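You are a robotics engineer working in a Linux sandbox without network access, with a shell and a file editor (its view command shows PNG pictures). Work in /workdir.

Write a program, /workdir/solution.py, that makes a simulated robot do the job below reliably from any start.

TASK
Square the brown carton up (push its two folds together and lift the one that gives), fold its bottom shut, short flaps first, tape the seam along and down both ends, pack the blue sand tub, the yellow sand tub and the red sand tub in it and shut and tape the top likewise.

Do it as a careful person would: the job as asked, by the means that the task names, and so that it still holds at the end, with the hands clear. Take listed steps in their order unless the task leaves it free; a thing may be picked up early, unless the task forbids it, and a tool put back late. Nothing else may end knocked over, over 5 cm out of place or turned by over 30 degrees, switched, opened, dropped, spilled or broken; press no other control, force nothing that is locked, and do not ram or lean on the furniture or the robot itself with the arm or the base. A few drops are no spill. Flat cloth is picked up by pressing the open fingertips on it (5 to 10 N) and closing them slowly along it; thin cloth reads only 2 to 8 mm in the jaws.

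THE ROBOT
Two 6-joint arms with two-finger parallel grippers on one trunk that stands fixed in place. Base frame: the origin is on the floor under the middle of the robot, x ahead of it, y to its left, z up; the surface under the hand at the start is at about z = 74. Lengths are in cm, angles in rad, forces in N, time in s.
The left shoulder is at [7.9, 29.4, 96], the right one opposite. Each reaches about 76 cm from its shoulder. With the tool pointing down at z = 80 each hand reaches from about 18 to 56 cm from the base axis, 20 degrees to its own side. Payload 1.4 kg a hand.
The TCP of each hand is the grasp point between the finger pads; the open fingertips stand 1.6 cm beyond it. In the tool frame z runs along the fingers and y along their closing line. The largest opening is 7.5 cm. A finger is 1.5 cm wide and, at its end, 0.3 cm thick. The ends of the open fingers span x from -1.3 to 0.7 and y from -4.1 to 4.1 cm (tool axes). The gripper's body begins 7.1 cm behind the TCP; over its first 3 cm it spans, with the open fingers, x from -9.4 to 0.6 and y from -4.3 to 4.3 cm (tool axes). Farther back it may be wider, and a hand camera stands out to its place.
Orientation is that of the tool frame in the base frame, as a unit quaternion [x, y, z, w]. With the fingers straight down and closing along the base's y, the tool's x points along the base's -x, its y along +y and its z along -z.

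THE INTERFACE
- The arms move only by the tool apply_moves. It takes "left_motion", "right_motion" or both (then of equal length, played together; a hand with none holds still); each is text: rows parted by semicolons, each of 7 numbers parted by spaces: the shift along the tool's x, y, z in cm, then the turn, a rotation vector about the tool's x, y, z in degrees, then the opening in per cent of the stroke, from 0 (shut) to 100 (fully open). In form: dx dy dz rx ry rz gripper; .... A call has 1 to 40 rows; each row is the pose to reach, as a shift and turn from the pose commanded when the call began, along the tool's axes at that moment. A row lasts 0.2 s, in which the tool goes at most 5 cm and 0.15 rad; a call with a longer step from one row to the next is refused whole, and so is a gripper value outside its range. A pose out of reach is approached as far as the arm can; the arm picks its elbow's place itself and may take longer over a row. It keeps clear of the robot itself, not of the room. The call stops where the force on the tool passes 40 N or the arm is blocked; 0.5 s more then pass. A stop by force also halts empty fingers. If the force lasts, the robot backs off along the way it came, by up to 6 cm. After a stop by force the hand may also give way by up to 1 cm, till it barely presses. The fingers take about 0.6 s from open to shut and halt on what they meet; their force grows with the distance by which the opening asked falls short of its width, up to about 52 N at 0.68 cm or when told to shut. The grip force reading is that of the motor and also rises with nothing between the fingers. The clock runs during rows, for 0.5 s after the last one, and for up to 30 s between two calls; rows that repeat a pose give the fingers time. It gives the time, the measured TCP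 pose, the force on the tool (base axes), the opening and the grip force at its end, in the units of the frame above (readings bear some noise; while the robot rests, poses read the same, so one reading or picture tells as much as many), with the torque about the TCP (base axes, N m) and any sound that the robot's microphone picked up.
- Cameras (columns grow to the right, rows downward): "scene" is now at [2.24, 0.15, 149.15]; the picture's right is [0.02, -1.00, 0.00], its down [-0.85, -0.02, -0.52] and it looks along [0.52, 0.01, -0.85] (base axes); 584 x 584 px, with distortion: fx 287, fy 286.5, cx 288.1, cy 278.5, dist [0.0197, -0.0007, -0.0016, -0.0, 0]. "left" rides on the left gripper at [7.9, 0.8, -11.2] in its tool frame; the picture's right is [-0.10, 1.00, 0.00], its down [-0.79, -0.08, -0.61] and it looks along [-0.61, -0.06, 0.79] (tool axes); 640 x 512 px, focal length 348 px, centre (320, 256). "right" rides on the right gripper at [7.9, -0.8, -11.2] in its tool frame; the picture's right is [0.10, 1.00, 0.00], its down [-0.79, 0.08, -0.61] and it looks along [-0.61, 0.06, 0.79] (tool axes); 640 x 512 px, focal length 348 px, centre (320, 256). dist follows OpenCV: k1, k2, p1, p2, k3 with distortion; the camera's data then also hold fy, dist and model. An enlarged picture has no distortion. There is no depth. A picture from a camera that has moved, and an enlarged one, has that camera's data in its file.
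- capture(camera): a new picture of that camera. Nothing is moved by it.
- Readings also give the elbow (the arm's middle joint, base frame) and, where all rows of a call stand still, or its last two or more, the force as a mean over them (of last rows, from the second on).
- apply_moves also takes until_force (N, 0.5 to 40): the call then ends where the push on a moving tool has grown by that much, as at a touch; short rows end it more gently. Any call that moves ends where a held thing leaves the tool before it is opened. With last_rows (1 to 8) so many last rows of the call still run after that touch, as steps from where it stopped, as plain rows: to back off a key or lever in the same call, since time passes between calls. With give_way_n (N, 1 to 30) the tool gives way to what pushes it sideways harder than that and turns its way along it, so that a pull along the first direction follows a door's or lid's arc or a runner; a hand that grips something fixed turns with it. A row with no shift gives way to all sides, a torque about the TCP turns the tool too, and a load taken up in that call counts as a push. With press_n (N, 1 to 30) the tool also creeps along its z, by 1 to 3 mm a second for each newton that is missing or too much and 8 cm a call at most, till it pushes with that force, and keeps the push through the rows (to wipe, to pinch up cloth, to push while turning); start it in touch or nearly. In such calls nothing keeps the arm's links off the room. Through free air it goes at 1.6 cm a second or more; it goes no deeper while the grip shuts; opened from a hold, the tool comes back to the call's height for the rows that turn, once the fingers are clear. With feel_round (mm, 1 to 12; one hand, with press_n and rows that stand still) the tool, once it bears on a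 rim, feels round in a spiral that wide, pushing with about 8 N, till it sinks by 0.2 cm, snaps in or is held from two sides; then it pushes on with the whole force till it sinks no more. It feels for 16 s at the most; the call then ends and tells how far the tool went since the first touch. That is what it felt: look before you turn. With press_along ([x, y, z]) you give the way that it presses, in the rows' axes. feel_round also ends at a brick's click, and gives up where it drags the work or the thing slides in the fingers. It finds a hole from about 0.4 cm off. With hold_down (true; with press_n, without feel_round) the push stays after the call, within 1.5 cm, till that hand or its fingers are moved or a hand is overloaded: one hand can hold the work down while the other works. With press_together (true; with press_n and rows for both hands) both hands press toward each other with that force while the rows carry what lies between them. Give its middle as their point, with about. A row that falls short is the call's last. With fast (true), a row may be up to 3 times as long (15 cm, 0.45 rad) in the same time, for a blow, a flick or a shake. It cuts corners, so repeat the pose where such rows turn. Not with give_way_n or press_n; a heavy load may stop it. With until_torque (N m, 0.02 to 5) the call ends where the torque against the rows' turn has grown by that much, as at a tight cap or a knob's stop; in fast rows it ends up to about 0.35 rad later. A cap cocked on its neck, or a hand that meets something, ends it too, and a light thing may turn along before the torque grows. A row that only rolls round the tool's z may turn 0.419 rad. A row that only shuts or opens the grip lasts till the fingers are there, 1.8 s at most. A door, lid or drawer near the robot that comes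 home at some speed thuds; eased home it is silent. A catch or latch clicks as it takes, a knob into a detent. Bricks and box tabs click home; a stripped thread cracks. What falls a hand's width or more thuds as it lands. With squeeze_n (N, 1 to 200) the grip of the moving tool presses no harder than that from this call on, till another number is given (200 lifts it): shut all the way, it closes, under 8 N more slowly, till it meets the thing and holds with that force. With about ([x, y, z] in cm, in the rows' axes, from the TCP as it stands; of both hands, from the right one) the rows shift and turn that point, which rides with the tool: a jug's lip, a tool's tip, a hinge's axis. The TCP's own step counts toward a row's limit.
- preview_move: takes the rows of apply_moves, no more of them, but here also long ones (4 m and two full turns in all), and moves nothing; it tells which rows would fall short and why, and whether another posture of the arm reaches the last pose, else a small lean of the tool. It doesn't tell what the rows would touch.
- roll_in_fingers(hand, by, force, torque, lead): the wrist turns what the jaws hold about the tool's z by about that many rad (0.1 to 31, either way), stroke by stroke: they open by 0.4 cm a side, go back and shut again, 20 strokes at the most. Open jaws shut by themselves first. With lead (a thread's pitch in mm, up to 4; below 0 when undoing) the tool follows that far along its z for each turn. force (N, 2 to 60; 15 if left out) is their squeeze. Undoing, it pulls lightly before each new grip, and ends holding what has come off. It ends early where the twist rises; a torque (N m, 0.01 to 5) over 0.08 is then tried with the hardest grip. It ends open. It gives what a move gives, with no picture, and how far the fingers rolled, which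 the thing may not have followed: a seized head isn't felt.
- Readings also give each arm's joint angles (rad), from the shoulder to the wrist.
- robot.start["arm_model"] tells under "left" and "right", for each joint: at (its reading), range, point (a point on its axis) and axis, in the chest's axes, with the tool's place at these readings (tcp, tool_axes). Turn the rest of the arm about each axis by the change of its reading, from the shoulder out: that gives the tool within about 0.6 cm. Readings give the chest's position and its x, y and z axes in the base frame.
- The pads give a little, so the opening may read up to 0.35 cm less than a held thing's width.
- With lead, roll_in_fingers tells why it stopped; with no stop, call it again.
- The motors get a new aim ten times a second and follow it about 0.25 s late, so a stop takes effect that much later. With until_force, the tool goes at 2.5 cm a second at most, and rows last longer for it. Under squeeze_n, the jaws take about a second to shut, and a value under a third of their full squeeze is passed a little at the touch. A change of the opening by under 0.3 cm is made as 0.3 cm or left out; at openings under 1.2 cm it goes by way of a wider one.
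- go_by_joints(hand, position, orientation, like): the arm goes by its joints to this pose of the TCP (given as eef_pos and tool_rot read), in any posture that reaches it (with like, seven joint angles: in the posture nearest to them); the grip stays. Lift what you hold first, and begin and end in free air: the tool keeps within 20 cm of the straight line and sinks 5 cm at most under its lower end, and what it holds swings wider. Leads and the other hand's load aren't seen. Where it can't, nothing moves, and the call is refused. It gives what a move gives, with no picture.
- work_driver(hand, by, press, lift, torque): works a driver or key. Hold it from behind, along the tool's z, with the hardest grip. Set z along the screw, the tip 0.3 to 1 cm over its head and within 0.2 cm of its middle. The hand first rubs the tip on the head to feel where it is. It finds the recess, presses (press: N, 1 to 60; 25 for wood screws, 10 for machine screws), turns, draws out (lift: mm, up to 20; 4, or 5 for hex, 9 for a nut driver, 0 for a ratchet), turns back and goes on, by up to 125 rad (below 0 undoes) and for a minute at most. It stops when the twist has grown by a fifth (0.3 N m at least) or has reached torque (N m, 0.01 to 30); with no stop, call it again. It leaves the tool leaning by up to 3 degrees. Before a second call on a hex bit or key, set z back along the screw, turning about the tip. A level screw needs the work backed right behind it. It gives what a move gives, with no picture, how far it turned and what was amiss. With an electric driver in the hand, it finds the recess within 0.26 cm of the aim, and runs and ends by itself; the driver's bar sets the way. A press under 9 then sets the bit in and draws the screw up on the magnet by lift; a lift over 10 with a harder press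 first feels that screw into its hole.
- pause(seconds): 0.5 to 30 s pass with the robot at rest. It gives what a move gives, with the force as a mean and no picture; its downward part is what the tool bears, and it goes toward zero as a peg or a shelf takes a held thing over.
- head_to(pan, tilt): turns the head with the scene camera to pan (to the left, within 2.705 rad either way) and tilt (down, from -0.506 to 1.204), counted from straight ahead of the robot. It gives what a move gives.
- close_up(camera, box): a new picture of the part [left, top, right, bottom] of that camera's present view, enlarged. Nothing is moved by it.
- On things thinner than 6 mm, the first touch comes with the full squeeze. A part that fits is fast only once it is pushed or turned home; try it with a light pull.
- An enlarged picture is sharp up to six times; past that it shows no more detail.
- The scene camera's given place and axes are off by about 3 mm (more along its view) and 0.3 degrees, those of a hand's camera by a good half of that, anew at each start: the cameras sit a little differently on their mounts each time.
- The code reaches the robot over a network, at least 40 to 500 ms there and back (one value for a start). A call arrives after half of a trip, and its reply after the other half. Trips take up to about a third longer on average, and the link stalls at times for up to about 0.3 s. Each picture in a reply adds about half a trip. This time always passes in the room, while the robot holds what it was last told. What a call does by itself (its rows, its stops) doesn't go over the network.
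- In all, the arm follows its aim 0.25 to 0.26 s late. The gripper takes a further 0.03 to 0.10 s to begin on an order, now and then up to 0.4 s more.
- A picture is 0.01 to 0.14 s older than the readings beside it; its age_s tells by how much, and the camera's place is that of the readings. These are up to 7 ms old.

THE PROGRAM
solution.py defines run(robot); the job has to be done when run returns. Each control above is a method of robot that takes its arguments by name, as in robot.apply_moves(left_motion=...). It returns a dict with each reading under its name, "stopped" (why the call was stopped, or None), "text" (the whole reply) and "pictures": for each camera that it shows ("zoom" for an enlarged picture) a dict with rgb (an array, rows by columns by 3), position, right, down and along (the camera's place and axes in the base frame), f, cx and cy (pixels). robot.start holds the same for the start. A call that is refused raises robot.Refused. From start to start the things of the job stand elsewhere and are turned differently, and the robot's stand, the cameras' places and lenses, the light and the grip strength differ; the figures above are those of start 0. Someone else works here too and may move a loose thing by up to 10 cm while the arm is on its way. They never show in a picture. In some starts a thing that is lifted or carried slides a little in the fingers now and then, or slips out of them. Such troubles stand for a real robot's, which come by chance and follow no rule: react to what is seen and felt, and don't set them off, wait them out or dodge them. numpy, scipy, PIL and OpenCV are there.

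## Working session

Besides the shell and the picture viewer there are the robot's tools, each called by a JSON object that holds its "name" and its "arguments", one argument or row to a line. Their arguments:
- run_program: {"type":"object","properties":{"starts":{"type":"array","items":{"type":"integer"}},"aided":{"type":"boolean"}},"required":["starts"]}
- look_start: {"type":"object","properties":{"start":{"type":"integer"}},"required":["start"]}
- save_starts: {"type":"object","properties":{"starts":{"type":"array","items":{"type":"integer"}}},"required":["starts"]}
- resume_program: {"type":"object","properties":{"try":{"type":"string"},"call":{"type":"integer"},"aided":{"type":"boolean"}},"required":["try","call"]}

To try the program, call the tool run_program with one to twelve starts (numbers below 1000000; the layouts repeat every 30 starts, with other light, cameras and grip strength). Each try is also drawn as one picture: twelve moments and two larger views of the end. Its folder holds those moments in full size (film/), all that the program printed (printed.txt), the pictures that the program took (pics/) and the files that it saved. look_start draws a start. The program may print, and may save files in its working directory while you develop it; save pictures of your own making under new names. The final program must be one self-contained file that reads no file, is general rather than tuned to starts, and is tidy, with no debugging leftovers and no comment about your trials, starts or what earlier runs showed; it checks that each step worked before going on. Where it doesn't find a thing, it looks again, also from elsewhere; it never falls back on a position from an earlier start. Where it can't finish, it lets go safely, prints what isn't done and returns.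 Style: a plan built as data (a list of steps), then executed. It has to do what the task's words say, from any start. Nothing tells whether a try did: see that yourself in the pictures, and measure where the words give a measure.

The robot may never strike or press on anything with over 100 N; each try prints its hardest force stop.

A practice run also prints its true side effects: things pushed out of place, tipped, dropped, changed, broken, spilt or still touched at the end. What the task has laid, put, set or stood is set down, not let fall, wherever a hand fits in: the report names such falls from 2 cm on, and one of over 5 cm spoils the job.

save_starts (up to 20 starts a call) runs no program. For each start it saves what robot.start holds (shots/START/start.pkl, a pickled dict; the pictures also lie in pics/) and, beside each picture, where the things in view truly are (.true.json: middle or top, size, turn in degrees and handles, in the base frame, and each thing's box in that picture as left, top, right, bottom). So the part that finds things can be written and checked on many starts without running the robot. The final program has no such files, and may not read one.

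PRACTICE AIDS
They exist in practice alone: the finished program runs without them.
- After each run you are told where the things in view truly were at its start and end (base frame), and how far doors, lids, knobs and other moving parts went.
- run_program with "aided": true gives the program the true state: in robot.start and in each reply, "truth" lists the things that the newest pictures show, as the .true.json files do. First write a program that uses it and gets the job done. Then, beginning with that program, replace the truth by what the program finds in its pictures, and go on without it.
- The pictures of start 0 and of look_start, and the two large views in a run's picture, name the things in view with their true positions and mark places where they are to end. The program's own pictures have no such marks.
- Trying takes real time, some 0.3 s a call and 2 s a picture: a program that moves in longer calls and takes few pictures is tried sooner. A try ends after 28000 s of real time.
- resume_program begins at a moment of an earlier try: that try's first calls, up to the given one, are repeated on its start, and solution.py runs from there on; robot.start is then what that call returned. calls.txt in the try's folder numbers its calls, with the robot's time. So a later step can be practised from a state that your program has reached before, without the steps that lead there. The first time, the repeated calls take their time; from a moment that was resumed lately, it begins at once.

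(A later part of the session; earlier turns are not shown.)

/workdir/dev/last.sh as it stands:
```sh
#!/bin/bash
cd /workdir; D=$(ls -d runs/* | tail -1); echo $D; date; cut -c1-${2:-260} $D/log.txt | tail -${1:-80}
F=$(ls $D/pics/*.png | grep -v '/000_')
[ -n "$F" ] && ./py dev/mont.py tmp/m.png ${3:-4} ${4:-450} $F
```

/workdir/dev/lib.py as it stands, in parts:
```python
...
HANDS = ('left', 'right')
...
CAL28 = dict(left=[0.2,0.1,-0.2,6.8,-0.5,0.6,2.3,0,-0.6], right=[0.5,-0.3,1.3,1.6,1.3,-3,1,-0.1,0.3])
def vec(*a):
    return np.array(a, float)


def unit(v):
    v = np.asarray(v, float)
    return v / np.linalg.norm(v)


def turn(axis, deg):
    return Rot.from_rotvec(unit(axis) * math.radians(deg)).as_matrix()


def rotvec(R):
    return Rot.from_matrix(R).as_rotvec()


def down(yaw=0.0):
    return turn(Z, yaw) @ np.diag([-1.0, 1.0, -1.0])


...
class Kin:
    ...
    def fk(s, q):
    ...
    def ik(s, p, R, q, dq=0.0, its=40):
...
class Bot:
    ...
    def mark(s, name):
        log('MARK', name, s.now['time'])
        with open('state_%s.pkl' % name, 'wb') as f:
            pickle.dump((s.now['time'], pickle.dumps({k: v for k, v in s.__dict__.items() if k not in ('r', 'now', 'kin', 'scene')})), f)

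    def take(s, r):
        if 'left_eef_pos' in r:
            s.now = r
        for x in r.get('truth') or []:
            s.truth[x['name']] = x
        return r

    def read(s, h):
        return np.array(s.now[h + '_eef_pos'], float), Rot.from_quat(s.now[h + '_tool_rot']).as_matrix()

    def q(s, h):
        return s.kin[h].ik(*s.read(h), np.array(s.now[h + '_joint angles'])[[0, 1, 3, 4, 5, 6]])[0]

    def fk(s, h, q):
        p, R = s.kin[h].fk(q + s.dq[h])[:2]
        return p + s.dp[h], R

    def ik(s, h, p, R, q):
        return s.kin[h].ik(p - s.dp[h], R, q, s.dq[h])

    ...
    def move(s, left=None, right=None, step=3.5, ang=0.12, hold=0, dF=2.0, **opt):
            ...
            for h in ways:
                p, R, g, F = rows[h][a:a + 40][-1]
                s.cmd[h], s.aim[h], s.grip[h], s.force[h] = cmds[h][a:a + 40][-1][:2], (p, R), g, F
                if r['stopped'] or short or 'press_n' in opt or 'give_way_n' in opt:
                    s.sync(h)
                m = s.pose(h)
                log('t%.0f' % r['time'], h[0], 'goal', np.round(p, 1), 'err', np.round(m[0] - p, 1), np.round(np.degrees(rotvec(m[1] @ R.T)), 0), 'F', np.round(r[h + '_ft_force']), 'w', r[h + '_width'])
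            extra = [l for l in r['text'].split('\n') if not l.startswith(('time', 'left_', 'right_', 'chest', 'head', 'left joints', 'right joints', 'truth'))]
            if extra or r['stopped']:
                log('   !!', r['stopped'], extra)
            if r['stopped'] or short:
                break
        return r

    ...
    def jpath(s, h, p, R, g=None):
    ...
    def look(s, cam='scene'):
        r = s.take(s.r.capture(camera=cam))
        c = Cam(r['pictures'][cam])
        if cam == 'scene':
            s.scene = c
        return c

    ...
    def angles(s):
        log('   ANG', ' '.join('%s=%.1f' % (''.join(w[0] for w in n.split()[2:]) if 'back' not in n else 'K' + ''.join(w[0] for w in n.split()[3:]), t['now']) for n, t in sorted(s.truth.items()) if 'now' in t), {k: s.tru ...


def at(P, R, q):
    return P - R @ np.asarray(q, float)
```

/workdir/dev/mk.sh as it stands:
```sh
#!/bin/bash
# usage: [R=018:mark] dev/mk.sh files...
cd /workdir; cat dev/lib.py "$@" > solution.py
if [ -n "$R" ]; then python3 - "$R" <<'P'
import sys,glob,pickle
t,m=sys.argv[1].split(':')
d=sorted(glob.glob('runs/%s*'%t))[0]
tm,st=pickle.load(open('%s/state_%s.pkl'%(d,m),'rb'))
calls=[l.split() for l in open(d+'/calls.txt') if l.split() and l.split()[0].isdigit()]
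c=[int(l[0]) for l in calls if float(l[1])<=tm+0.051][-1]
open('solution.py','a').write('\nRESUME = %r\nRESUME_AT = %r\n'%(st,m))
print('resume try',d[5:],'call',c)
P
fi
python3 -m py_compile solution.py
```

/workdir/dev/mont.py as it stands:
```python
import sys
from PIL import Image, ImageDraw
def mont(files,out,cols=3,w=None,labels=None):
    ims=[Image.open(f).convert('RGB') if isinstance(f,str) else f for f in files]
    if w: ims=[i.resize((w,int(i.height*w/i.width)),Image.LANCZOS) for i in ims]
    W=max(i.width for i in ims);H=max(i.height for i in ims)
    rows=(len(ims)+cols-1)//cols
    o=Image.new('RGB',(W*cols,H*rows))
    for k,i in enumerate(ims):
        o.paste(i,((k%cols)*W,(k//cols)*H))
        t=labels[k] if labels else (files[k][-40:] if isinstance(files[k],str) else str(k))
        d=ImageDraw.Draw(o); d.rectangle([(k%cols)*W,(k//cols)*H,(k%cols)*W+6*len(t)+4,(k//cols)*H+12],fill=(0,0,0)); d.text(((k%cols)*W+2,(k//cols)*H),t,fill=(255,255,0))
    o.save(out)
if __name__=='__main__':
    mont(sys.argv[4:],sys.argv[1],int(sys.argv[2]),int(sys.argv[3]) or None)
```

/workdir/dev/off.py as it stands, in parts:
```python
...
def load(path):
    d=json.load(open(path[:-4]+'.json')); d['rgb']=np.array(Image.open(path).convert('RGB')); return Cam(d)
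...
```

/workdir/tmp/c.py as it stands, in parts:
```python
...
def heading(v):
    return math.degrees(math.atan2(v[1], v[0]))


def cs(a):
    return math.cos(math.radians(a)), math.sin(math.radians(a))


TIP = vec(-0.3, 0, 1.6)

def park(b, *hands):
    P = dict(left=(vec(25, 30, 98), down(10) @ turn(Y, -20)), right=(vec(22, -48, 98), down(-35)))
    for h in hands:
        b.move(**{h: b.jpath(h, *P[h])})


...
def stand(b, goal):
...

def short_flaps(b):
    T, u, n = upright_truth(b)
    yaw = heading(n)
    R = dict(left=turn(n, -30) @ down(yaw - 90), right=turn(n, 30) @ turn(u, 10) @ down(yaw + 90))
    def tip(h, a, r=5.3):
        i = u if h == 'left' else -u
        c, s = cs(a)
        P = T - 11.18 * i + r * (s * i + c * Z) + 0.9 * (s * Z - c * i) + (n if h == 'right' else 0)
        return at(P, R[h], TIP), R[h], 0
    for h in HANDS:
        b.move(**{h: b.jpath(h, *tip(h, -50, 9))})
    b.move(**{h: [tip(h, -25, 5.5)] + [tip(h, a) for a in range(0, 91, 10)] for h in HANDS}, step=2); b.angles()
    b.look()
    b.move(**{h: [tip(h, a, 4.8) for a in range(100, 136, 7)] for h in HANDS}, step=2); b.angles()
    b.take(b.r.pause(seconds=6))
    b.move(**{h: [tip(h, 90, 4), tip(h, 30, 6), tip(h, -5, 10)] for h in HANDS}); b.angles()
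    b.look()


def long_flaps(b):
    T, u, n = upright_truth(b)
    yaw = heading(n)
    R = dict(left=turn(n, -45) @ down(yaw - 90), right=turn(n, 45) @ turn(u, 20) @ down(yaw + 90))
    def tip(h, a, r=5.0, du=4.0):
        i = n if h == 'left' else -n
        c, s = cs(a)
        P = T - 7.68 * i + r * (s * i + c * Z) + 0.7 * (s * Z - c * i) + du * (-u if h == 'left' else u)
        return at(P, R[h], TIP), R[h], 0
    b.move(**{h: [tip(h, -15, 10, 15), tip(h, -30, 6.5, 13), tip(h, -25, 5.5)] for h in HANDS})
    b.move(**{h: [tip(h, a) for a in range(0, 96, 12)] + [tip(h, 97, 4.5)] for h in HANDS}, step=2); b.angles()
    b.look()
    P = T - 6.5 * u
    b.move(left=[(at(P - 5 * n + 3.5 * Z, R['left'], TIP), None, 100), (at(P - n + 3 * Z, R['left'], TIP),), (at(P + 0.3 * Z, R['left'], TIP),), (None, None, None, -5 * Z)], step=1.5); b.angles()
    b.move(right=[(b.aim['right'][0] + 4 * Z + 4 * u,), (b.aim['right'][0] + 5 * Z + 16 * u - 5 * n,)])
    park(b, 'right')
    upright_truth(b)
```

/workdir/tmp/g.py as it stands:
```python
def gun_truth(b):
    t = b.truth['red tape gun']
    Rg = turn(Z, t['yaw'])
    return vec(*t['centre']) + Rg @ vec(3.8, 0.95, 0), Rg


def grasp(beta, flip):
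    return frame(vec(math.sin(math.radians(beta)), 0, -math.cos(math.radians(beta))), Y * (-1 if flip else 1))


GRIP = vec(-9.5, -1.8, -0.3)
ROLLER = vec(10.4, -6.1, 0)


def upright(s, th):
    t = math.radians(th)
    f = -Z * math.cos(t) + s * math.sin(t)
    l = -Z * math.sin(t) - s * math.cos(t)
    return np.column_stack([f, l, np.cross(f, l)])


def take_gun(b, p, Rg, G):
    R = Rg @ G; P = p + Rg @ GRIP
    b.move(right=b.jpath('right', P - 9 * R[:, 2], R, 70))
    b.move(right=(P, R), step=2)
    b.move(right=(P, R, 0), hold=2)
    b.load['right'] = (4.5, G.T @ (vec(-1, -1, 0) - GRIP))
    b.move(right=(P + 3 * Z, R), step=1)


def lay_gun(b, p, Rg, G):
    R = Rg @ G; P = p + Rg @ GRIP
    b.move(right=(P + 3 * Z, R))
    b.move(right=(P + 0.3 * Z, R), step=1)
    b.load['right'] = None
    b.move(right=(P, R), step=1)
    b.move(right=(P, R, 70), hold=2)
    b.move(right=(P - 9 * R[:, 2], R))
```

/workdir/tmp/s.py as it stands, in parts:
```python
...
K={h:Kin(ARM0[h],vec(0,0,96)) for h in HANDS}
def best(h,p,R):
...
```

View /workdir/runs/021_start28/film.png

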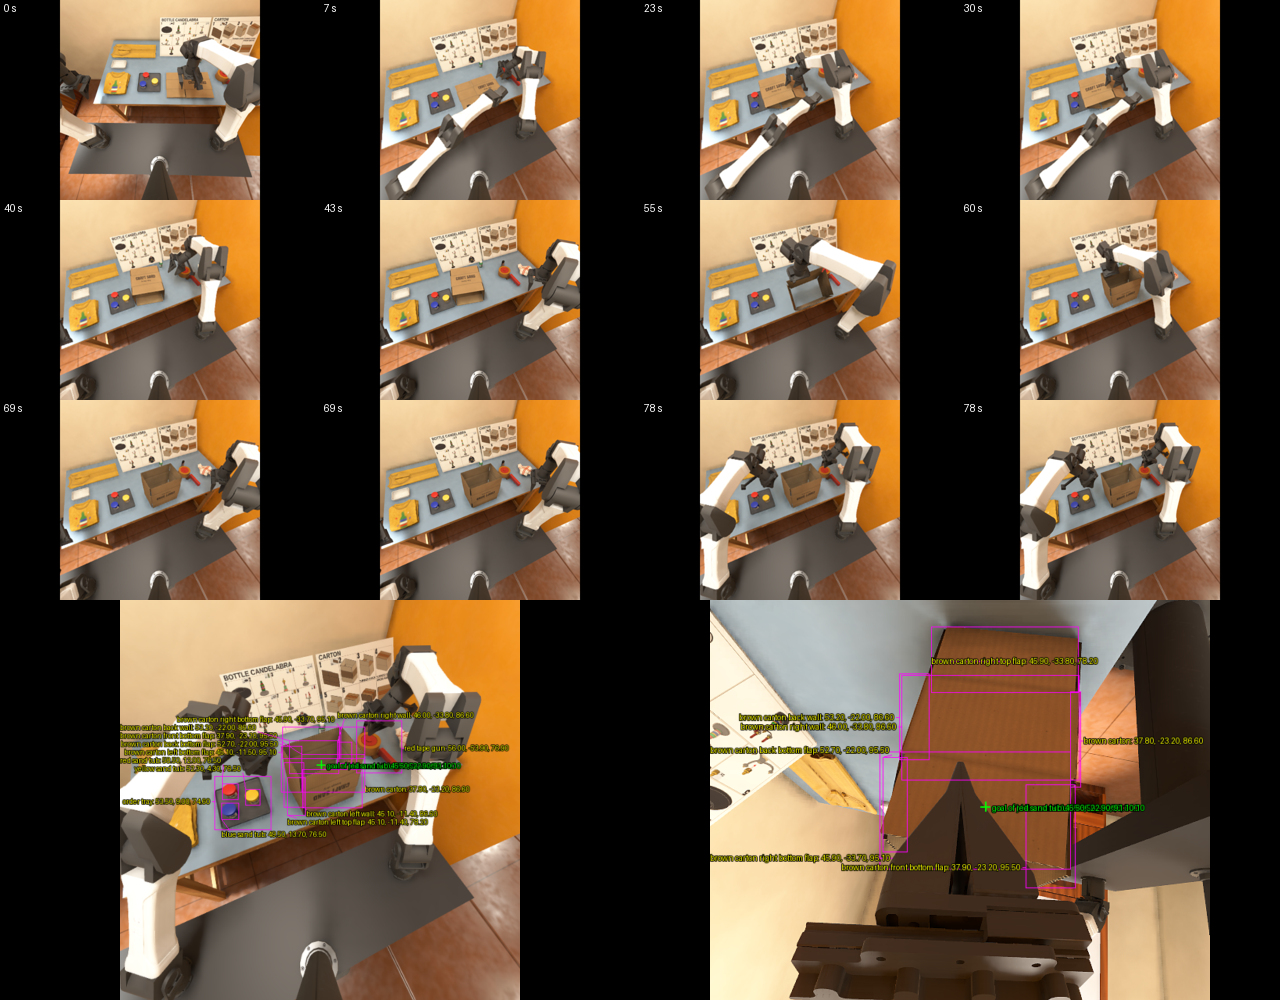

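```bash
cd /workdir && cat > dev/fake.py <<'E'
import sys,pickle
sys.path.insert(0,'/workdir/dev')
import lib
from lib import *
lib.LOG=sys.stdout
np.set_printoptions(precision=2,suppress=True,linewidth=200)
class Fake:
    def __init__(s):
        s.start=pickle.load(open('/workdir/shots/28/start.pkl','rb'))
        s.now=dict(s.start); s.now['stopped']=None; s.now['text']=''
        s.kin={h:Kin(s.start['arm_model'][h],vec(0,0,96)) for h in HANDS}
        s.q={h:s.kin[h].at.copy() for h in HANDS}
        s.cmd={h:s.kin[h].fk(s.q[h])[:2] for h in HANDS}
        s.margin=9
    def apply_moves(s,**k):
        n=0
        for h in HANDS:
            if h+'_motion' not in k: continue
            p0,R0=s.cmd[h]; prev=s.cmd[h]
            rows=[np.array(r.split(),float) for r in k[h+'_motion'].split(';')]; n=len(rows)
            for r in rows:
                p=p0+R0@r[:3]; R=R0@Rot.from_rotvec(np.radians(r[3:6])).as_matrix()
                assert np.linalg.norm(p-prev[0])<=5.001 and np.linalg.norm(rotvec(prev[1].T@R))<=.1501,'step'
                prev=(p,R)
                s.q[h],m=s.kin[h].ik(p,R,s.q[h]); s.margin=min(s.margin,m)
            s.cmd[h]=(p,R)
            s.now[h+'_eef_pos']=p; s.now[h+'_tool_rot']=Rot.from_matrix(R).as_quat(); s.now[h+'_joint angles']=np.insert(s.q[h],2,0); s.now[h+'_width']=round(r[6]*.075,2)
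        s.now['time']+=n*.2+.5
        return dict(s.now)
    def pause(s,seconds): s.now['time']+=seconds; return dict(s.now)
    def capture(s,camera): return dict(s.now,pictures={camera:s.start['pictures'][camera]})
    def close_up(s,camera,box): return dict(s.now,pictures={'zoom':s.start['pictures'][camera]})
    def head_to(s,**k): return dict(s.now)
E
python3 - <<'E'
import re
s=open('/workdir/tmp/c.py').read()
s=s.replace("def park(b, *hands):","def lean(az, lam, roll=0):\n    return turn(Z, az) @ turn(Y, -lam) @ down(0) @ turn(Z, roll)\n\n\ndef park(b, *hands):")
s=s.replace("R = dict(left=turn(n, -30) @ down(yaw - 90), right=turn(n, 30) @ turn(u, 10) @ down(yaw + 90))","R = dict(left=lean(yaw - 70, 42), right=lean(yaw + 70, 30))")
s=s.replace("R = dict(left=turn(n, -45) @ down(yaw - 90), right=turn(n, 45) @ turn(u, 20) @ down(yaw + 90))","R = dict(left=lean(yaw - 80, 45), right=lean(yaw + 70, 40))")
open('/workdir/tmp/c.py','w').write(s)
E
cat > tmp/f.py <<'E'
from fake import *
exec(open('tmp/g.py').read()); exec(open('tmp/c.py').read())
def upright_truth(b): return vec(45.5,-22.6,91.65), -Y, X
r=Fake(); b=Bot(r,CAL28); b.angles=lambda:0
park(b,'left','right'); short_flaps(b); long_flaps(b); print(r.margin)
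E
./py tmp/f.py | cut -c1-120 | tail -20; ls runs/*/pics/*zoom* | head -30
```

```text
t2 l goal [25. 30. 98.] err [ 0. -0. -0.] [0. 0. 0.] F [-1.  0.  0.] w 7.5
   !! None ['']
t5 r goal [ 22. -48.  98.] err [ 0. -0. -0.] [ 0. -0.  0.] F [1. 0. 0.] w 7.5
   !! None ['']
t8 l goal [45.1 -2.7 97.7] err [ 0.  0. -0.] [0. 0. 0.] F [-1.  0.  0.] w 0.0
   !! None ['']
t12 r goal [ 46.1 -42.2  98. ] err [ 0.  0. -0.] [ 0. -0.  0.] F [1. 0. 0.] w 0.0
   !! None ['']
t16 l goal [ 45.1 -15.5  93.5] err [ 0.  0. -0.] [0. 0. 0.] F [-1.  0.  0.] w 0.0
t16 r goal [ 46.1 -29.5  93.8] err [ 0.  0. -0.] [ 0. -0.  0.] F [1. 0. 0.] w 0.0
   !! None ['']
t17 l goal [ 45.1 -14.2  89.9] err [ 0.  0. -0.] [0. 0. 0.] F [-1.  0.  0.] w 0.0
t17 r goal [ 46.1 -30.7  90.1] err [ 0.  0. -0.] [ 0. -0.  0.] F [1. 0. 0.] w 0.0
   !! None ['']
UNREACHABLE right 5 6 [ 46.1 -36.5 102.8] [-0.29  0.5   1.    1.54  1.03 -1.43] -0.021
runs/004_start0/pics/007_zoom.json
runs/004_start0/pics/007_zoom.png
runs/004_start0/pics/008_zoom.json
runs/004_start0/pics/008_zoom.png
runs/004_start0/pics/009_zoom.json
runs/004_start0/pics/009_zoom.png
runs/004_start0/pics/010_zoom.json
runs/004_start0/pics/010_zoom.png
runs/005_start0/pics/005_zoom.json
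runs/005_start0/pics/005_zoom.png
runs/005_start0/pics/008_zoom.json
runs/005_start0/pics/008_zoom.png
runs/005_start0/pics/009_zoom.json
runs/005_start0/pics/009_zoom.png
runs/005_start0/pics/012_zoom.json
runs/005_start0/pics/012_zoom.png
runs/005_start0/pics/013_zoom.json
runs/005_start0/pics/013_zoom.png
runs/005_start0/pics/031_zoom.json
runs/005_start0/pics/031_zoom.png
runs/005_start0/pics/033_zoom.json
runs/005_start0/pics/033_zoom.png
runs/005_start0/pics/035_zoom.json
runs/005_start0/pics/035_zoom.png
runs/005_start0/pics/038_zoom.json
runs/005_start0/pics/038_zoom.png
runs/006_start28/pics/007_zoom.json
runs/006_start28/pics/007_zoom.png
runs/006_start28/pics/011_zoom.json
runs/006_start28/pics/011_zoom.pngTraceback (most recent call last):
  File "/workdir/tmp/f.py", line 5, in <module>
    park(b,'left','right'); short_flaps(b); long_flaps(b); print(r.margin)
                            ~~~~~~~~~~~^^^
  File "<string>", line 120, in short_flaps
  File "/workdir/dev/lib.py", line 204, in move
    raise RuntimeError('unreachable')
RuntimeError: unreachable
```

```bash
cd /workdir && sed -i 's/right=lean(yaw + 70, 30))/right=lean(yaw + 55, 40))/; s/right=lean(yaw + 70, 40))/right=lean(yaw + 60, 45))/' tmp/c.py && sed -i "s/if extra or r\['stopped'\]:/if any(extra) or r['stopped']:/" dev/lib.py && ./py tmp/f.py | cut -c1-120 | tail -8; ./py dev/mont.py tmp/m.png 4 400 runs/004_start0/pics/*zoom.png
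```

```text
t12 r goal [ 45.8 -42.3  97.8] err [ 0.  0. -0.] [ 0. -0.  0.] F [1. 0. 0.] w 0.0
t15 l goal [ 45.1 -15.5  93.5] err [ 0.  0. -0.] [0. 0. 0.] F [-1.  0.  0.] w 0.0
t15 r goal [ 45.8 -29.5  93.6] err [ 0.  0. -0.] [ 0. -0.  0.] F [1. 0. 0.] w 0.0
t17 l goal [ 45.1 -14.2  89.9] err [ 0.  0. -0.] [0. 0. 0.] F [-1.  0.  0.] w 0.0
t17 r goal [ 45.8 -30.8  89.9] err [ 0.  0. -0.] [ 0. -0.  0.] F [1. 0. 0.] w 0.0
t24 l goal [ 45.1  -8.4 102.5] err [ 0.  0. -0.] [-0.  0.  0.] F [-1.  0.  0.] w 0.0
t24 r goal [ 45.8 -36.6 102.6] err [ 0.  0. -0.] [ 0. -0.  0.] F [1. 0. 0.] w 0.0
UNREACHABLE right 3 9 [ 55.8 -38.8 102. ] [-0.36  0.91  0.4   1.54  0.78 -1.27] -0.232Traceback (most recent call last):
  File "/workdir/tmp/f.py", line 5, in <module>
    park(b,'left','right'); short_flaps(b); long_flaps(b); print(r.margin)
                                            ~~~~~~~~~~^^^
  File "<string>", line 133, in long_flaps
  File "/workdir/dev/lib.py", line 204, in move
    raise RuntimeError('unreachable')
RuntimeError: unreachable
```

View /workdir/tmp/m.png

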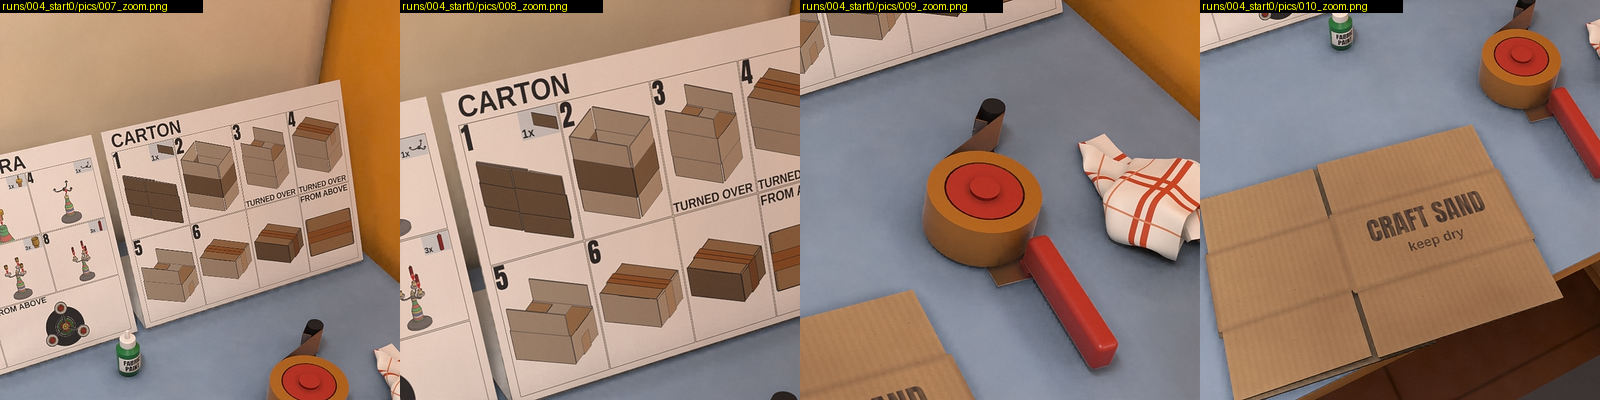

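```bash
cd /workdir && python3 - <<'E'
s=open('/workdir/tmp/c.py').read()
s=s.replace("right=lean(yaw + 60, 45))","right=lean(yaw + 65, 50))")
s=s.replace("[tip(h, -15, 10, 15), tip(h, -30, 6.5, 13), tip(h, -25, 5.5)]","[tip(h, 60, 8, 16), tip(h, -18, 5.5, 15), tip(h, -18, 5.5, 7)]")
s=s.replace("def tip(h, a, r=5.0, du=4.0)","def tip(h, a, r=5.0, du=7.0)")
open('/workdir/tmp/c.py','w').write(s)
E
./py tmp/f.py | cut -c1-120 | tail -8
cat > tmp/e.py <<'E'
def run(robot):
    b = Bot(robot, CAL28)
    short_flaps(b); b.mark('sf')
    long_flaps(b); b.mark('lf')
E
R=021:st dev/mk.sh tmp/g.py tmp/c.py tmp/e.py
```

```text
t24 l goal [ 45.1  -8.4 102.5] err [ 0.  0. -0.] [-0.  0.  0.] F [-1.  0.  0.] w 0.0
t24 r goal [ 45.8 -36.6 102.6] err [ 0.  0. -0.] [ 0. -0.  0.] F [1. 0. 0.] w 0.0
t27 l goal [ 35.2 -14.3  97.6] err [ 0. -0. -0.] [-0.  0.  0.] F [-1.  0.  0.] w 0.0
t27 r goal [ 54.9 -30.9  97.5] err [0. 0. 0.] [ 0. -0.  0.] F [1. 0. 0.] w 0.0
t29 l goal [ 42.1 -14.3  92.7] err [ 0. -0. -0.] [0. 0. 0.] F [-1.  0.  0.] w 0.0
t29 r goal [ 48.  -30.9  92.6] err [ 0.  0. -0.] [ 0. -0.  0.] F [1. 0. 0.] w 0.0
t32 l goal [ 45.3 -14.8  92.9] err [-1.1  1.6 -3.5] [5. 4. 1.] F [-1.  0.  0.] w 7.5
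UNREACHABLE right 5 6 [ 43.  -46.9  97.6] [-0.69  0.65  1.09  1.54  0.71 -1.89] -0.088
resume try 021_start28 call 24Traceback (most recent call last):
  File "/workdir/tmp/f.py", line 5, in <module>
    park(b,'left','right'); short_flaps(b); long_flaps(b); print(r.margin)
                                            ~~~~~~~~~~^^^
  File "<string>", line 138, in long_flaps
  File "/workdir/dev/lib.py", line 204, in move
    raise RuntimeError('unreachable')
RuntimeError: unreachable
```

```bash
cd /workdir && python3 - <<'E'
s=open('/workdir/tmp/c.py').read()
s=s.replace("(b.aim['right'][0] + 5 * Z + 16 * u - 5 * n,)]","(b.aim['right'][0] + 5 * Z + 12 * u, lean(30, 35))]")
open('/workdir/tmp/c.py','w').write(s)
E
./py tmp/f.py | cut -c1-120 | tail -4; R=021:st dev/mk.sh tmp/g.py tmp/c.py tmp/e.py
```

```text
t32 l goal [ 45.3 -14.8  92.9] err [-1.1  1.6 -3.5] [5. 4. 1.] F [-1.  0.  0.] w 7.5
t34 r goal [ 48.  -42.9  97.6] err [ 0.  0. -0.] [ 0. -0.  0.] F [1. 0. 0.] w 0.0
t37 r goal [ 22. -48.  98.] err [ 0. -0. -0.] [ 0. -0.  0.] F [1. 0. 0.] w 0.0
0.0695146040398833
resume try 021_start28 call 24
```

{"name": "resume_program", "arguments": {
  "try": "021_start28",
  "call": 24,
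  "aided": true
}}

```text
start 28: the program ran to its end; ended at 107 s after 17 calls; force stops 0; side effects: sand carton front bottom is still touched; picture: runs/022_start28/film.png
truly, at the start (base frame, cm): brown carton middle [51.5, -16.0, 74.2], turned -90.0 degrees; blue sand tub middle [49.5, 13.7, 76.5], turned -109.0 degrees; brown carton inside top [47.0, -16.0, 81.8], turned -90.0 degrees; yellow sand tub middle [52.3, 4.3, 76.5], turned -71.0 degrees; red sand tub middle [58.5, 12.0, 76.5], turned -102.0 degrees; brown carton left bottom flap middle [43.0, -12.5, 74.8], turned to 0.0 degrees (shut 90.0, open 0.0); brown carton front bottom flap middle [42.6, -16.0, 74.2], turned to 0.0 degrees (shut 90.0, open 0.0); brown carton back bottom flap middle [42.6, -31.0, 75.1], turned to 0.0 degrees (shut 90.0, open 0.0); brown carton left wall middle [51.5, -12.5, 74.8], turned to 2.0 degrees (shut 90.0, open 0.0); brown carton back wall middle [51.5, -31.0, 75.1], turned to 178.0 degrees (shut 90.0, open 0.0); brown carton left top flap middle [60.0, -12.5, 74.8], turned to 0.0 degrees (shut 90.0, open 0.0); brown carton front top flap middle [60.4, -16.0, 74.2], turned to 0.0 degrees (shut 90.0, open 0.0); folded yellow t-shirt middle [51.8, 35.8, 77.1], turned -89.0 degrees; folded yellow t-shirt middle [52.9, 35.1, 75.0], turned -91.0 degrees; brown carton back top flap middle [60.4, -31.0, 75.1], turned to 0.0 degrees (shut 90.0, open 0.0); order tray middle [53.5, 9.0, 74.6], turned -90.0 degrees
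truly, at the end (base frame, cm): brown carton middle [48.3, -16.1, 86.6], turned -161.0 degrees; blue sand tub middle [49.5, 13.7, 76.5], turned -109.0 degrees; brown carton inside top [50.9, -23.4, 91.1], turned -161.0 degrees; yellow sand tub middle [52.3, 4.3, 76.5], turned -71.0 degrees; red sand tub middle [58.5, 12.0, 76.5], turned -102.0 degrees; brown carton front bottom flap middle [48.4, -16.2, 95.5], turned to 1.6 degrees (shut 90.0, open 0.0); brown carton front top flap middle [48.3, -16.0, 77.8], turned to -0.7 degrees (shut 90.0, open 0.0); brown carton right bottom flap middle [41.6, -26.5, 95.1], turned to 0.9 degrees (shut 90.0, open 0.0); brown carton right wall middle [41.5, -26.5, 86.6], turned to 99.7 degrees (shut 90.0, open 0.0); brown carton left bottom flap middle [62.7, -19.1, 95.1], turned to -1.4 degrees (shut 90.0, open 0.0); brown carton left wall middle [62.6, -19.1, 86.6], turned to 99.7 degrees (shut 90.0, open 0.0); brown carton back bottom flap middle [55.6, -29.0, 95.4], turned to 8.7 degrees (shut 90.0, open 0.0); brown carton right top flap middle [41.5, -26.5, 78.1], turned to 0.3 degrees (shut 90.0, open 0.0); brown carton back wall middle [55.8, -29.5, 86.6], turned to 80.3 degrees (shut 90.0, open 0.0); brown carton left top flap middle [62.7, -19.0, 78.1], turned to -1.3 degrees (shut 90.0, open 0.0); brown carton back top flap middle [55.6, -29.0, 77.7], turned to 8.4 degrees (shut 90.0, open 0.0)
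truly, parts that move: brown carton left bottom flap turns from 90 (shut) to 0 (open) degrees: 0 at the start, -1.5 to 1.7 on the way, -1.4 at the end; brown carton front bottom flap turns from 90 (shut) to 0 (open) degrees: 0 at the start, 0 to 3 on the way, 1.6 at the end; brown carton back bottom flap turns from 90 (shut) to 0 (open) degrees: 0 at the start, -18 to 23.8 on the way, 8.7 at the end; brown carton left wall turns from 90 (shut) to 0 (open) degrees: 2 at the start, 2 to 114.4 on the way, 99.7 at the end; brown carton back wall turns from 90 (shut) to 0 (open) degrees: 178 at the start, 65.6 to 178 on the way, 80.3 at the end; brown carton left top flap turns from 90 (shut) to 0 (open) degrees: 0 at the start, -3.2 to 0 on the way, -1.3 at the end; brown carton front top flap turns from 90 (shut) to 0 (open) degrees: 0 at the start, -1.8 to 0.5 on the way, -0.7 at the end; brown carton back top flap turns from 90 (shut) to 0 (open) degrees: 0 at the start, 0 to 18.6 on the way, 8.4 at the end
```

```bash
cd /workdir && dev/last.sh
```

```text
runs/022_start28
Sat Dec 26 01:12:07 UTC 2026
CARTON [ 45.5 -22.6  86.6] [ 0.04 -1.   -0.  ] [-0. -0. -1.] 92.0
   ANG Kbf=6.7 Kw=88.0 fbf=0.1 ftf=0.2 rbf=1.0 rtf=0.0 rw=92.0 {'centre': [37.8, -23.2, 86.6], 'yaw': -88.0, 'tilt': 90}
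t72 l goal [44.2 -2.8 97.7] err [-0.   0.3  0.1] [-0.  0.  0.] F [-6.  6. -0.] w 0.0
t76 r goal [ 46.5 -42.3  97.8] err [-0.1 -0.1 -0. ] [-0.  0. -0.] F [-6.  5. -3.] w 0.0
t80 l goal [ 44.7 -15.6  93.5] err [3.1 4.5 3.2] [ 4. -4.  7.] F [ 0. 12. 12.] w 0.0
t80 r goal [ 46.  -29.5  93.6] err [ 3.7 -5.3  3.8] [ -9. -11.  -6.] F [  1. -12.  10.] w 0.0
   ANG Kbf=6.7 Ktf=18.5 Kw=83.8 fbf=0.1 ftf=-1.8 lbf=1.7 ltf=-0.0 lw=96.2 rbf=2.9 rtf=0.0 rw=96.2 {'centre': [40.8, -24.1, 86.6], 'yaw': -87.0, 'tilt': 92}
t82 l goal [ 44.7 -14.3  89.9] err [2.3 1.6 2.4] [-1. -2.  3.] F [4. 3. 7.] w 0.0
t82 r goal [ 46.1 -30.8  89.9] err [ 6.  -5.1  6.9] [ -9. -19.  -4.] F [-1. -8. 13.] w 0.0
   ANG Kbf=6.7 Ktf=18.6 Kw=72.7 fbf=0.1 ftf=-1.3 lbf=0.4 ltf=-3.2 lw=107.3 rbf=3.5 rtf=0.4 rw=107.3 {'centre': [43.1, -26.9, 86.6], 'yaw': -85.0, 'tilt': 92}
t91 l goal [ 44.4  -8.5 102.5] err [ 0.2 -0.3 -0.5] [-0.  0.  0.] F [ 0.  0. -1.] w 0.0
t91 r goal [ 46.3 -36.6 102.6] err [-0.1  0.3 -0.1] [-1.  0.  0.] F [-7.  4. -6.] w 0.0
   ANG Kbf=6.9 Ktf=7.6 Kw=81.3 fbf=0.1 ftf=0.5 lbf=0.6 ltf=-1.4 lw=98.7 rbf=1.3 rtf=0.3 rw=98.7 {'centre': [38.8, -23.1, 86.6], 'yaw': -93.0, 'tilt': 90}
MARK sf 91.1
CARTON [ 46.4 -22.3  86.6] [-0.05 -1.   -0.  ] [-0. -0. -1.] 98.7
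   ANG Kbf=6.9 Ktf=7.6 Kw=81.3 fbf=0.1 ftf=0.5 lbf=0.6 ltf=-1.4 lw=98.7 rbf=1.3 rtf=0.3 rw=98.7 {'centre': [38.8, -23.1, 86.6], 'yaw': -93.0, 'tilt': 90}
t95 l goal [ 36.6 -13.5  97.6] err [-0.1  0.   0. ] [-0. -0.  0.] F [-4.  6. -4.] w 0.0
t95 r goal [ 55.5 -31.1  97.5] err [ 0.   0.1 -0. ] [ 0. -0.  0.] F [ 7. -3.  3.] w 0.0
t97 l goal [ 43.5 -13.9  92.7] err [0.1 0.  0.3] [-0.  0. -0.] F [ 2. -1.  1.] w 0.0
t97 r goal [ 48.5 -30.7  92.6] err [ 0.5 -0.1  0.8] [-0. -2.  0.] F [ 2. -2.  4.] w 0.0
   ANG Kbf=9.1 Ktf=7.9 Kw=65.6 fbf=3.0 ftf=0.2 lbf=-1.5 ltf=-1.3 lw=114.4 rbf=1.0 rtf=0.3 rw=114.4 {'centre': [40.5, -18.5, 86.6], 'yaw': -138.0, 'tilt': 90}
t100 l goal [ 46.6 -14.5  92.9] err [-0.2  0.4 -0.4] [1. 1. 0.] F [-5.  4.  6.] w 7.45
   ANG Kbf=8.9 Ktf=8.3 Kw=68.7 fbf=1.7 ftf=-0.5 lbf=-1.4 ltf=-1.3 lw=111.3 rbf=0.9 rtf=0.3 rw=111.3 {'centre': [47.3, -15.4, 86.6], 'yaw': -167.0, 'tilt': 90}
t103 r goal [ 47.9 -42.7  97.6] err [ 0.   0.1 -0.2] [-0. -0.  0.] F [-3.  3. -3.] w 0.0
t106 r goal [ 22. -48.  98.] err [ 0.1 -0.1 -0. ] [ 0. -0.  1.] F [ 2. -2.  2.] w 0.0
CARTON [ 52.  -22.8  86.6] [-0.94 -0.33 -0.  ] [-0. -0. -1.] 99.7
   ANG Kbf=8.7 Ktf=8.4 Kw=80.3 fbf=1.6 ftf=-0.7 lbf=-1.4 ltf=-1.3 lw=99.7 rbf=0.9 rtf=0.3 rw=99.7 {'centre': [48.3, -16.1, 86.6], 'yaw': -161.0, 'tilt': 90}
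MARK lf 106.0
```

```bash
cd /workdir
python3 - <<'E'
s=open('/workdir/tmp/c.py').read()
s=s[:s.index("def short_flaps")]
s+='''def flap(T, i, d, a, r, off):
    c, s = cs(a)
    return T - d * i + r * (s * i + c * Z) + off * (s * Z - c * i)


def spread(b):
    T, u, n = upright_truth(b)
    yaw = heading(n)
    R = dict(left=lean(yaw - 70, 42), right=lean(yaw + 35, 40))
    def tip(h, a, r=5.8):
        return at(flap(T, n if h == 'left' else -n, 7.68, a, r, -0.6) - 2 * u, R[h], TIP), R[h], 0
    b.move(left=b.jpath('left', at(T - 16 * u - 4 * n + 10 * Z, R['left'], TIP), R['left'], 0))
    b.move(right=b.jpath('right', at(T + 16 * u + 10 * Z, R['right'], TIP), R['right'], 0))
    b.move(**{h: [tip(h, 22, 10.5), tip(h, 25, 6.3)] for h in HANDS}, step=2.5)
    b.move(**{h: [tip(h, a) for a in range(10, -41, -10)] for h in HANDS}, step=1, hold=3); b.angles()
    b.look()
    b.move(**{h: [tip(h, -20), tip(h, 20), tip(h, 20, 10.5)] for h in HANDS}, step=2); b.angles()


def short_flaps(b):
    T, u, n = upright_truth(b)
    yaw = heading(n)
    R = dict(left=lean(yaw - 70, 42), right=lean(yaw + 55, 40))
    def tip(h, a, r=5.3):
        return at(flap(T - 0.35 * Z, u if h == 'left' else -u, 11.18, a, r, 0.7), R[h], TIP), R[h], 0
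    b.move(**{h: [tip(h, -15, 11), tip(h, -25, 5.8)] for h in HANDS})
    b.move(**{h: [tip(h, a) for a in range(0, 91, 10)] for h in HANDS}, step=1); b.angles()
    b.look()
    b.move(**{h: [tip(h, a, 4.8) for a in range(100, 143, 7)] for h in HANDS}, step=2); b.angles()
    b.take(b.r.pause(seconds=8))
    b.move(**{h: [tip(h, 90, 4), tip(h, 30, 6), tip(h, 10, 10)] for h in HANDS}); b.angles()
    b.look()


def long_flaps(b):
    T, u, n = upright_truth(b)
    yaw = heading(n)
    R = dict(left=lean(yaw - 75, 45), right=lean(yaw + 60, 42))
    def tip(h, a, r=5.5):
        return at(flap(T, n if h == 'left' else -n, 7.68, a, r, 0.7) + 0 * u, R[h], TIP), R[h], 0
    b.move(**{h: [tip(h, 10, 9.5), tip(h, -22, 9), tip(h, -32, 6.5)] for h in HANDS})
    b.move(**{h: [tip(h, a) for a in range(-10, 96, 10)] + [tip(h, 99, 4.5)] for h in HANDS}, step=1); b.angles()
    b.look()
    b.take(b.r.pause(seconds=20))
    b.move(**{h: [tip(h, a) for a in range(90, 0, -15)] + [tip(h, 10, 9.5)] for h in HANDS}); b.angles()
    b.look()
'''
open('/workdir/tmp/c.py','w').write(s)
E
sed -i 's/short_flaps(b); long/spread(b); short_flaps(b); long/' tmp/f.py; ./py tmp/f.py | cut -c1-120 | tail -4
cat > tmp/e.py <<'E'
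def run(robot):
    b = Bot(robot, CAL28)
    spread(b); b.mark('sp')
    short_flaps(b); b.mark('sf')
    long_flaps(b); b.mark('lf')
E
R=021:st dev/mk.sh tmp/g.py tmp/c.py tmp/e.py
```

```text
t5 r goal [ 22. -48.  98.] err [ 0. -0. -0.] [ 0. -0.  0.] F [1. 0. 0.] w 7.5
t8 l goal [ 41.1  -5.4 102.6] err [ 0. -0. -0.] [-0.  0.  0.] F [-1.  0.  0.] w 0.0
t11 r goal [ 44.5 -39.3 102.7] err [ 0.  0. -0.] [ 0. -0.  0.] F [1. 0. 0.] w 0.0
UNREACHABLE left 6 10 [ 41.8 -17.6 102.2] [ 0.91  0.97  0.32  1.03  1.38 -0.24] -0.023
resume try 021_start28 call 24Traceback (most recent call last):
  File "/workdir/tmp/f.py", line 5, in <module>
    park(b,'left','right'); spread(b); short_flaps(b); long_flaps(b); print(r.margin)
                            ~~~~~~^^^
  File "<string>", line 118, in spread
  File "/workdir/dev/lib.py", line 204, in move
    raise RuntimeError('unreachable')
RuntimeError: unreachable
```

```bash
cd /workdir && cat > tmp/r.py <<'E'
import sys; sys.path.insert(0,'tmp')
from s import *
def lean(az, lam, roll=0): return turn(Z, az) @ turn(Y, -lam) @ down(0) @ turn(Z, roll)
for h,az in (('left',-65),('left',-45),('right',60),('right',30)):
  for z in (93,98,103):
    print(h,az,z,'max dist from axis point along bearing:',end=' ')
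    k=K[h]; c=k.pt[0]; d=unit(vec(45-c[0],-20-c[1],0))
    for lam in (20,30,40,50,60):
        ok=[r for r in range(30,75) if best(h,vec(c[0],c[1],z)+r*d,lean(az,lam))[1]>0.05]
        print(lam,(ok[0],ok[-1]) if ok else None,end=' ')
    print()
E
./py tmp/r.py
```

```text
left -65 93 max dist from axis point along bearing: 20 (30, 53) 30 (30, 57) 40 (30, 62) 50 (30, 66) 60 (30, 70) 
left -65 98 max dist from axis point along bearing: 20 (30, 50) 30 (30, 55) 40 (30, 59) 50 (30, 64) 60 (30, 68) 
left -65 103 max dist from axis point along bearing: 20 (30, 46) 30 (30, 52) 40 (30, 57) 50 (30, 62) 60 (30, 66) 
left -45 93 max dist from axis point along bearing: 20 (30, 53) 30 (30, 57) 40 (30, 62) 50 (30, 66) 60 (30, 70) 
left -45 98 max dist from axis point along bearing: 20 (30, 50) 30 (30, 55) 40 (30, 60) 50 (30, 64) 60 (30, 69) 
left -45 103 max dist from axis point along bearing: 20 (30, 46) 30 (30, 52) 40 (30, 57) 50 (30, 62) 60 (30, 66) 
right 60 93 max dist from axis point along bearing: 20 (30, 51) 30 (30, 55) 40 (30, 58) 50 (30, 61) 60 (30, 64) 
right 60 98 max dist from axis point along bearing: 20 (30, 48) 30 (30, 52) 40 (30, 55) 50 (30, 59) 60 (30, 63) 
right 60 103 max dist from axis point along bearing: 20 (30, 43) 30 (30, 48) 40 (30, 52) 50 (30, 56) 60 (30, 60) 
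right 30 93 max dist from axis point along bearing: 20 (30, 53) 30 (30, 57) 40 (30, 61) 50 (30, 66) 60 (30, 69) 
right 30 98 max dist from axis point along bearing: 20 (30, 50) 30 (30, 55) 40 (30, 59) 50 (30, 64) 60 (30, 68) 
right 30 103 max dist from axis point along bearing: 20 (30, 46) 30 (30, 52) 40 (30, 56) 50 (30, 61) 60 (30, 66) 
```

```bash
cd /workdir
python3 - <<'E'
s=open('/workdir/tmp/c.py').read()
s=s.replace("R = dict(left=lean(yaw - 70, 42), right=lean(yaw + 35, 40))","R = dict(left=lean(yaw - 70, 50), right=lean(yaw + 35, 40))")
s=s.replace("-0.6) - 2 * u","-0.6) - 5 * u").replace("0.7) + 0 * u","0.7) - 5 * u")
s=s.replace("R = dict(left=lean(yaw - 75, 45), right=lean(yaw + 60, 42))","R = dict(left=lean(yaw - 70, 47), right=lean(yaw + 60, 45))")
open('/workdir/tmp/c.py','w').write(s)
E
./py tmp/f.py | cut -c1-120 | tail -4;R=021:st dev/mk.sh tmp/g.py tmp/c.py tmp/e.py
```

```text
t41 r goal [ 48.  -18.8  92.6] err [ 0.  0. -0.] [ 0. -0.  0.] F [1. 0. 0.] w 0.0
t63 l goal [ 38.3 -16.3 102. ] err [ 0.1 -0.  -0. ] [0. 0. 0.] F [-1.  0.  0.] w 0.0
t63 r goal [ 51.5 -18.8 102. ] err [-0.  0.  0.] [ 0. -0.  0.] F [1. 0. 0.] w 0.0
0.23648582122208395
resume try 021_start28 call 24
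```

{"name": "resume_program", "arguments": {
  "try": "021_start28",
  "call": 24,
  "aided": true
}}

```text
start 28: the program crashed; ended at 86 s after 8 calls; force stops 0; side effects: none; picture: runs/023_start28/film.png
truly, at the start (base frame, cm): brown carton middle [51.5, -16.0, 74.2], turned -90.0 degrees; blue sand tub middle [49.5, 13.7, 76.5], turned -109.0 degrees; brown carton inside top [47.0, -16.0, 81.8], turned -90.0 degrees; yellow sand tub middle [52.3, 4.3, 76.5], turned -71.0 degrees; red sand tub middle [58.5, 12.0, 76.5], turned -102.0 degrees; brown carton left bottom flap middle [43.0, -12.5, 74.8], turned to 0.0 degrees (shut 90.0, open 0.0); brown carton front bottom flap middle [42.6, -16.0, 74.2], turned to 0.0 degrees (shut 90.0, open 0.0); brown carton back bottom flap middle [42.6, -31.0, 75.1], turned to 0.0 degrees (shut 90.0, open 0.0); brown carton left wall middle [51.5, -12.5, 74.8], turned to 2.0 degrees (shut 90.0, open 0.0); brown carton back wall middle [51.5, -31.0, 75.1], turned to 178.0 degrees (shut 90.0, open 0.0); brown carton left top flap middle [60.0, -12.5, 74.8], turned to 0.0 degrees (shut 90.0, open 0.0); brown carton front top flap middle [60.4, -16.0, 74.2], turned to 0.0 degrees (shut 90.0, open 0.0); folded yellow t-shirt middle [51.8, 35.8, 77.1], turned -89.0 degrees; folded yellow t-shirt middle [52.9, 35.1, 75.0], turned -91.0 degrees; brown carton back top flap middle [60.4, -31.0, 75.1], turned to 0.0 degrees (shut 90.0, open 0.0); order tray middle [53.5, 9.0, 74.6], turned -90.0 degrees
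truly, at the end (base frame, cm): brown carton middle [41.3, -22.9, 86.6], turned -44.0 degrees; blue sand tub middle [49.5, 13.7, 76.5], turned -109.0 degrees; brown carton inside top [46.7, -17.4, 91.1], turned -44.0 degrees; yellow sand tub middle [52.3, 4.3, 76.5], turned -71.0 degrees; red sand tub middle [58.5, 12.0, 76.5], turned -102.0 degrees; brown carton left bottom flap middle [40.2, -11.6, 95.1], turned to -1.0 degrees (shut 90.0, open 0.0); brown carton front bottom flap middle [41.3, -23.0, 95.5], turned to -1.5 degrees (shut 90.0, open 0.0); brown carton back bottom flap middle [54.9, -16.3, 95.5], turned to 4.7 degrees (shut 90.0, open 0.0); brown carton right bottom flap middle [56.1, -27.2, 95.1], turned to 0.9 degrees (shut 90.0, open 0.0); brown carton left wall middle [40.2, -11.6, 86.6], turned to 70.0 degrees (shut 90.0, open 0.0); brown carton back wall middle [55.1, -16.1, 86.6], turned to 110.0 degrees (shut 90.0, open 0.0); brown carton right wall middle [56.2, -27.3, 86.6], turned to 70.0 degrees (shut 90.0, open 0.0); brown carton left top flap middle [40.2, -11.6, 78.2], turned to -0.0 degrees (shut 90.0, open 0.0); brown carton front top flap middle [41.3, -22.9, 77.8], turned to 0.4 degrees (shut 90.0, open 0.0); brown carton back top flap middle [55.0, -16.1, 77.8], turned to 0.7 degrees (shut 90.0, open 0.0); brown carton right top flap middle [56.2, -27.3, 78.2], turned to 0.0 degrees (shut 90.0, open 0.0)
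truly, parts that move: brown carton left bottom flap turns from 90 (shut) to 0 (open) degrees: 0 at the start, -1 to 1.3 on the way, -1 at the end; brown carton front bottom flap turns from 90 (shut) to 0 (open) degrees: 0 at the start, -5.2 to 0.1 on the way, -1.5 at the end; brown carton back bottom flap turns from 90 (shut) to 0 (open) degrees: 0 at the start, -0.3 to 6.7 on the way, 4.7 at the end; brown carton left wall turns from 90 (shut) to 0 (open) degrees: 2 at the start, 2 to 92 on the way, 70 at the end; brown carton back wall turns from 90 (shut) to 0 (open) degrees: 178 at the start, 88 to 178 on the way, 110 at the end; brown carton left top flap turns from 90 (shut) to 0 (open) degrees: 0 at the start, 0 to 0 on the way, -0 at the end; brown carton front top flap turns from 90 (shut) to 0 (open) degrees: 0 at the start, 0 to 0.4 on the way, 0.4 at the end; brown carton back top flap turns from 90 (shut) to 0 (open) degrees: 0 at the start, 0 to 1.1 on the way, 0.7 at the end
Traceback (most recent call last):
  File "solution.py", line 460, in run
    short_flaps(b); b.mark('sf')
    ~~~~~~~~~~~^^^
  File "solution.py", line 436, in short_flaps
    b.move(**{h: [tip(h, -15, 11), tip(h, -25, 5.8)] for h in HANDS})
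    ~~~~~~^^^^^^^^^^^^^^^^^^^^^^^^^^^^^^^^^^^^^^^^^^^^^^^^^^^^^^^^^^^
  File "solution.py", line 204, in move
    raise RuntimeError('unreachable')
RuntimeError: unreachable
```

```bash
cd /workdir && dev/last.sh
```

```text
runs/023_start28
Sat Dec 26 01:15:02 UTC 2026
CARTON [ 45.5 -22.6  86.6] [ 0.04 -1.   -0.  ] [-0. -0. -1.] 92.0
   ANG Kbf=6.7 Kw=88.0 fbf=0.1 ftf=0.2 rbf=1.0 rtf=0.0 rw=92.0 {'centre': [37.8, -23.2, 86.6], 'yaw': -88.0, 'tilt': 90}
t73 l goal [ 40.3  -5.5 102.4] err [0.  0.3 0.1] [ 0. -0.  1.] F [ 1. -1.  2.] w 0.0
t76 r goal [ 45.1 -39.4 102.7] err [-0.1 -0.1 -0.2] [-0.  0. -0.] F [ 3. -1.  3.] w 0.0
t79 l goal [ 40.2 -16.5  97.9] err [ 0.  -0.1 -0.4] [0. 0. 0.] F [ 4. -6.  1.] w 0.0
t79 r goal [ 48.7 -18.2  98.1] err [ 0.2 -0.3  0.2] [-0. -0. -1.] F [ 1. -1.  2.] w 0.0
t83 l goal [ 33.8 -16.8  97.3] err [2.  0.  1.1] [-1. -3.  2.] F [ 3. -2.  3.] w 0.0
t83 r goal [ 55.2 -18.   97.5] err [-1.   0.2 -0. ] [0. 2. 0.] F [-4. -0. -1.] w 0.0
   ANG Kbf=-0.3 Ktf=0.7 Kw=111.1 fbf=-5.2 ftf=0.4 lbf=-0.2 ltf=-0.0 lw=68.9 rbf=1.0 rtf=0.0 rw=68.9 {'centre': [41.6, -22.5, 86.6], 'yaw': -47.0, 'tilt': 90}
t86 l goal [ 41.2 -16.5 102.1] err [-0.2 -0.2  0. ] [-0. -0. -0.] F [-4.  4. -2.] w 0.0
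t86 r goal [ 47.8 -18.3 102.3] err [ 0.2  0.2 -0.3] [-0.  0. -0.] F [ 1.  0. -1.] w 0.0
   ANG Kbf=4.7 Ktf=0.7 Kw=110.0 fbf=-1.5 ftf=0.4 lbf=-1.0 ltf=-0.0 lw=70.0 rbf=0.9 rtf=0.0 rw=70.0 {'centre': [41.3, -22.9, 86.6], 'yaw': -44.0, 'tilt': 90}
MARK sp 85.6
CARTON [ 48.2 -19.5  86.6] [ 0.72 -0.7  -0.  ] [-0. -0. -1.] 70.0
   ANG Kbf=4.7 Ktf=0.7 Kw=110.0 fbf=-1.5 ftf=0.4 lbf=-1.0 ltf=-0.0 lw=70.0 rbf=0.9 rtf=0.0 rw=70.0 {'centre': [41.3, -22.9, 86.6], 'yaw': -44.0, 'tilt': 90}
UNREACHABLE right 5 12 [ 54.5 -25.9 102.6] [-0.07  0.92  0.32  1.54  0.87 -1.27] -0.234
```

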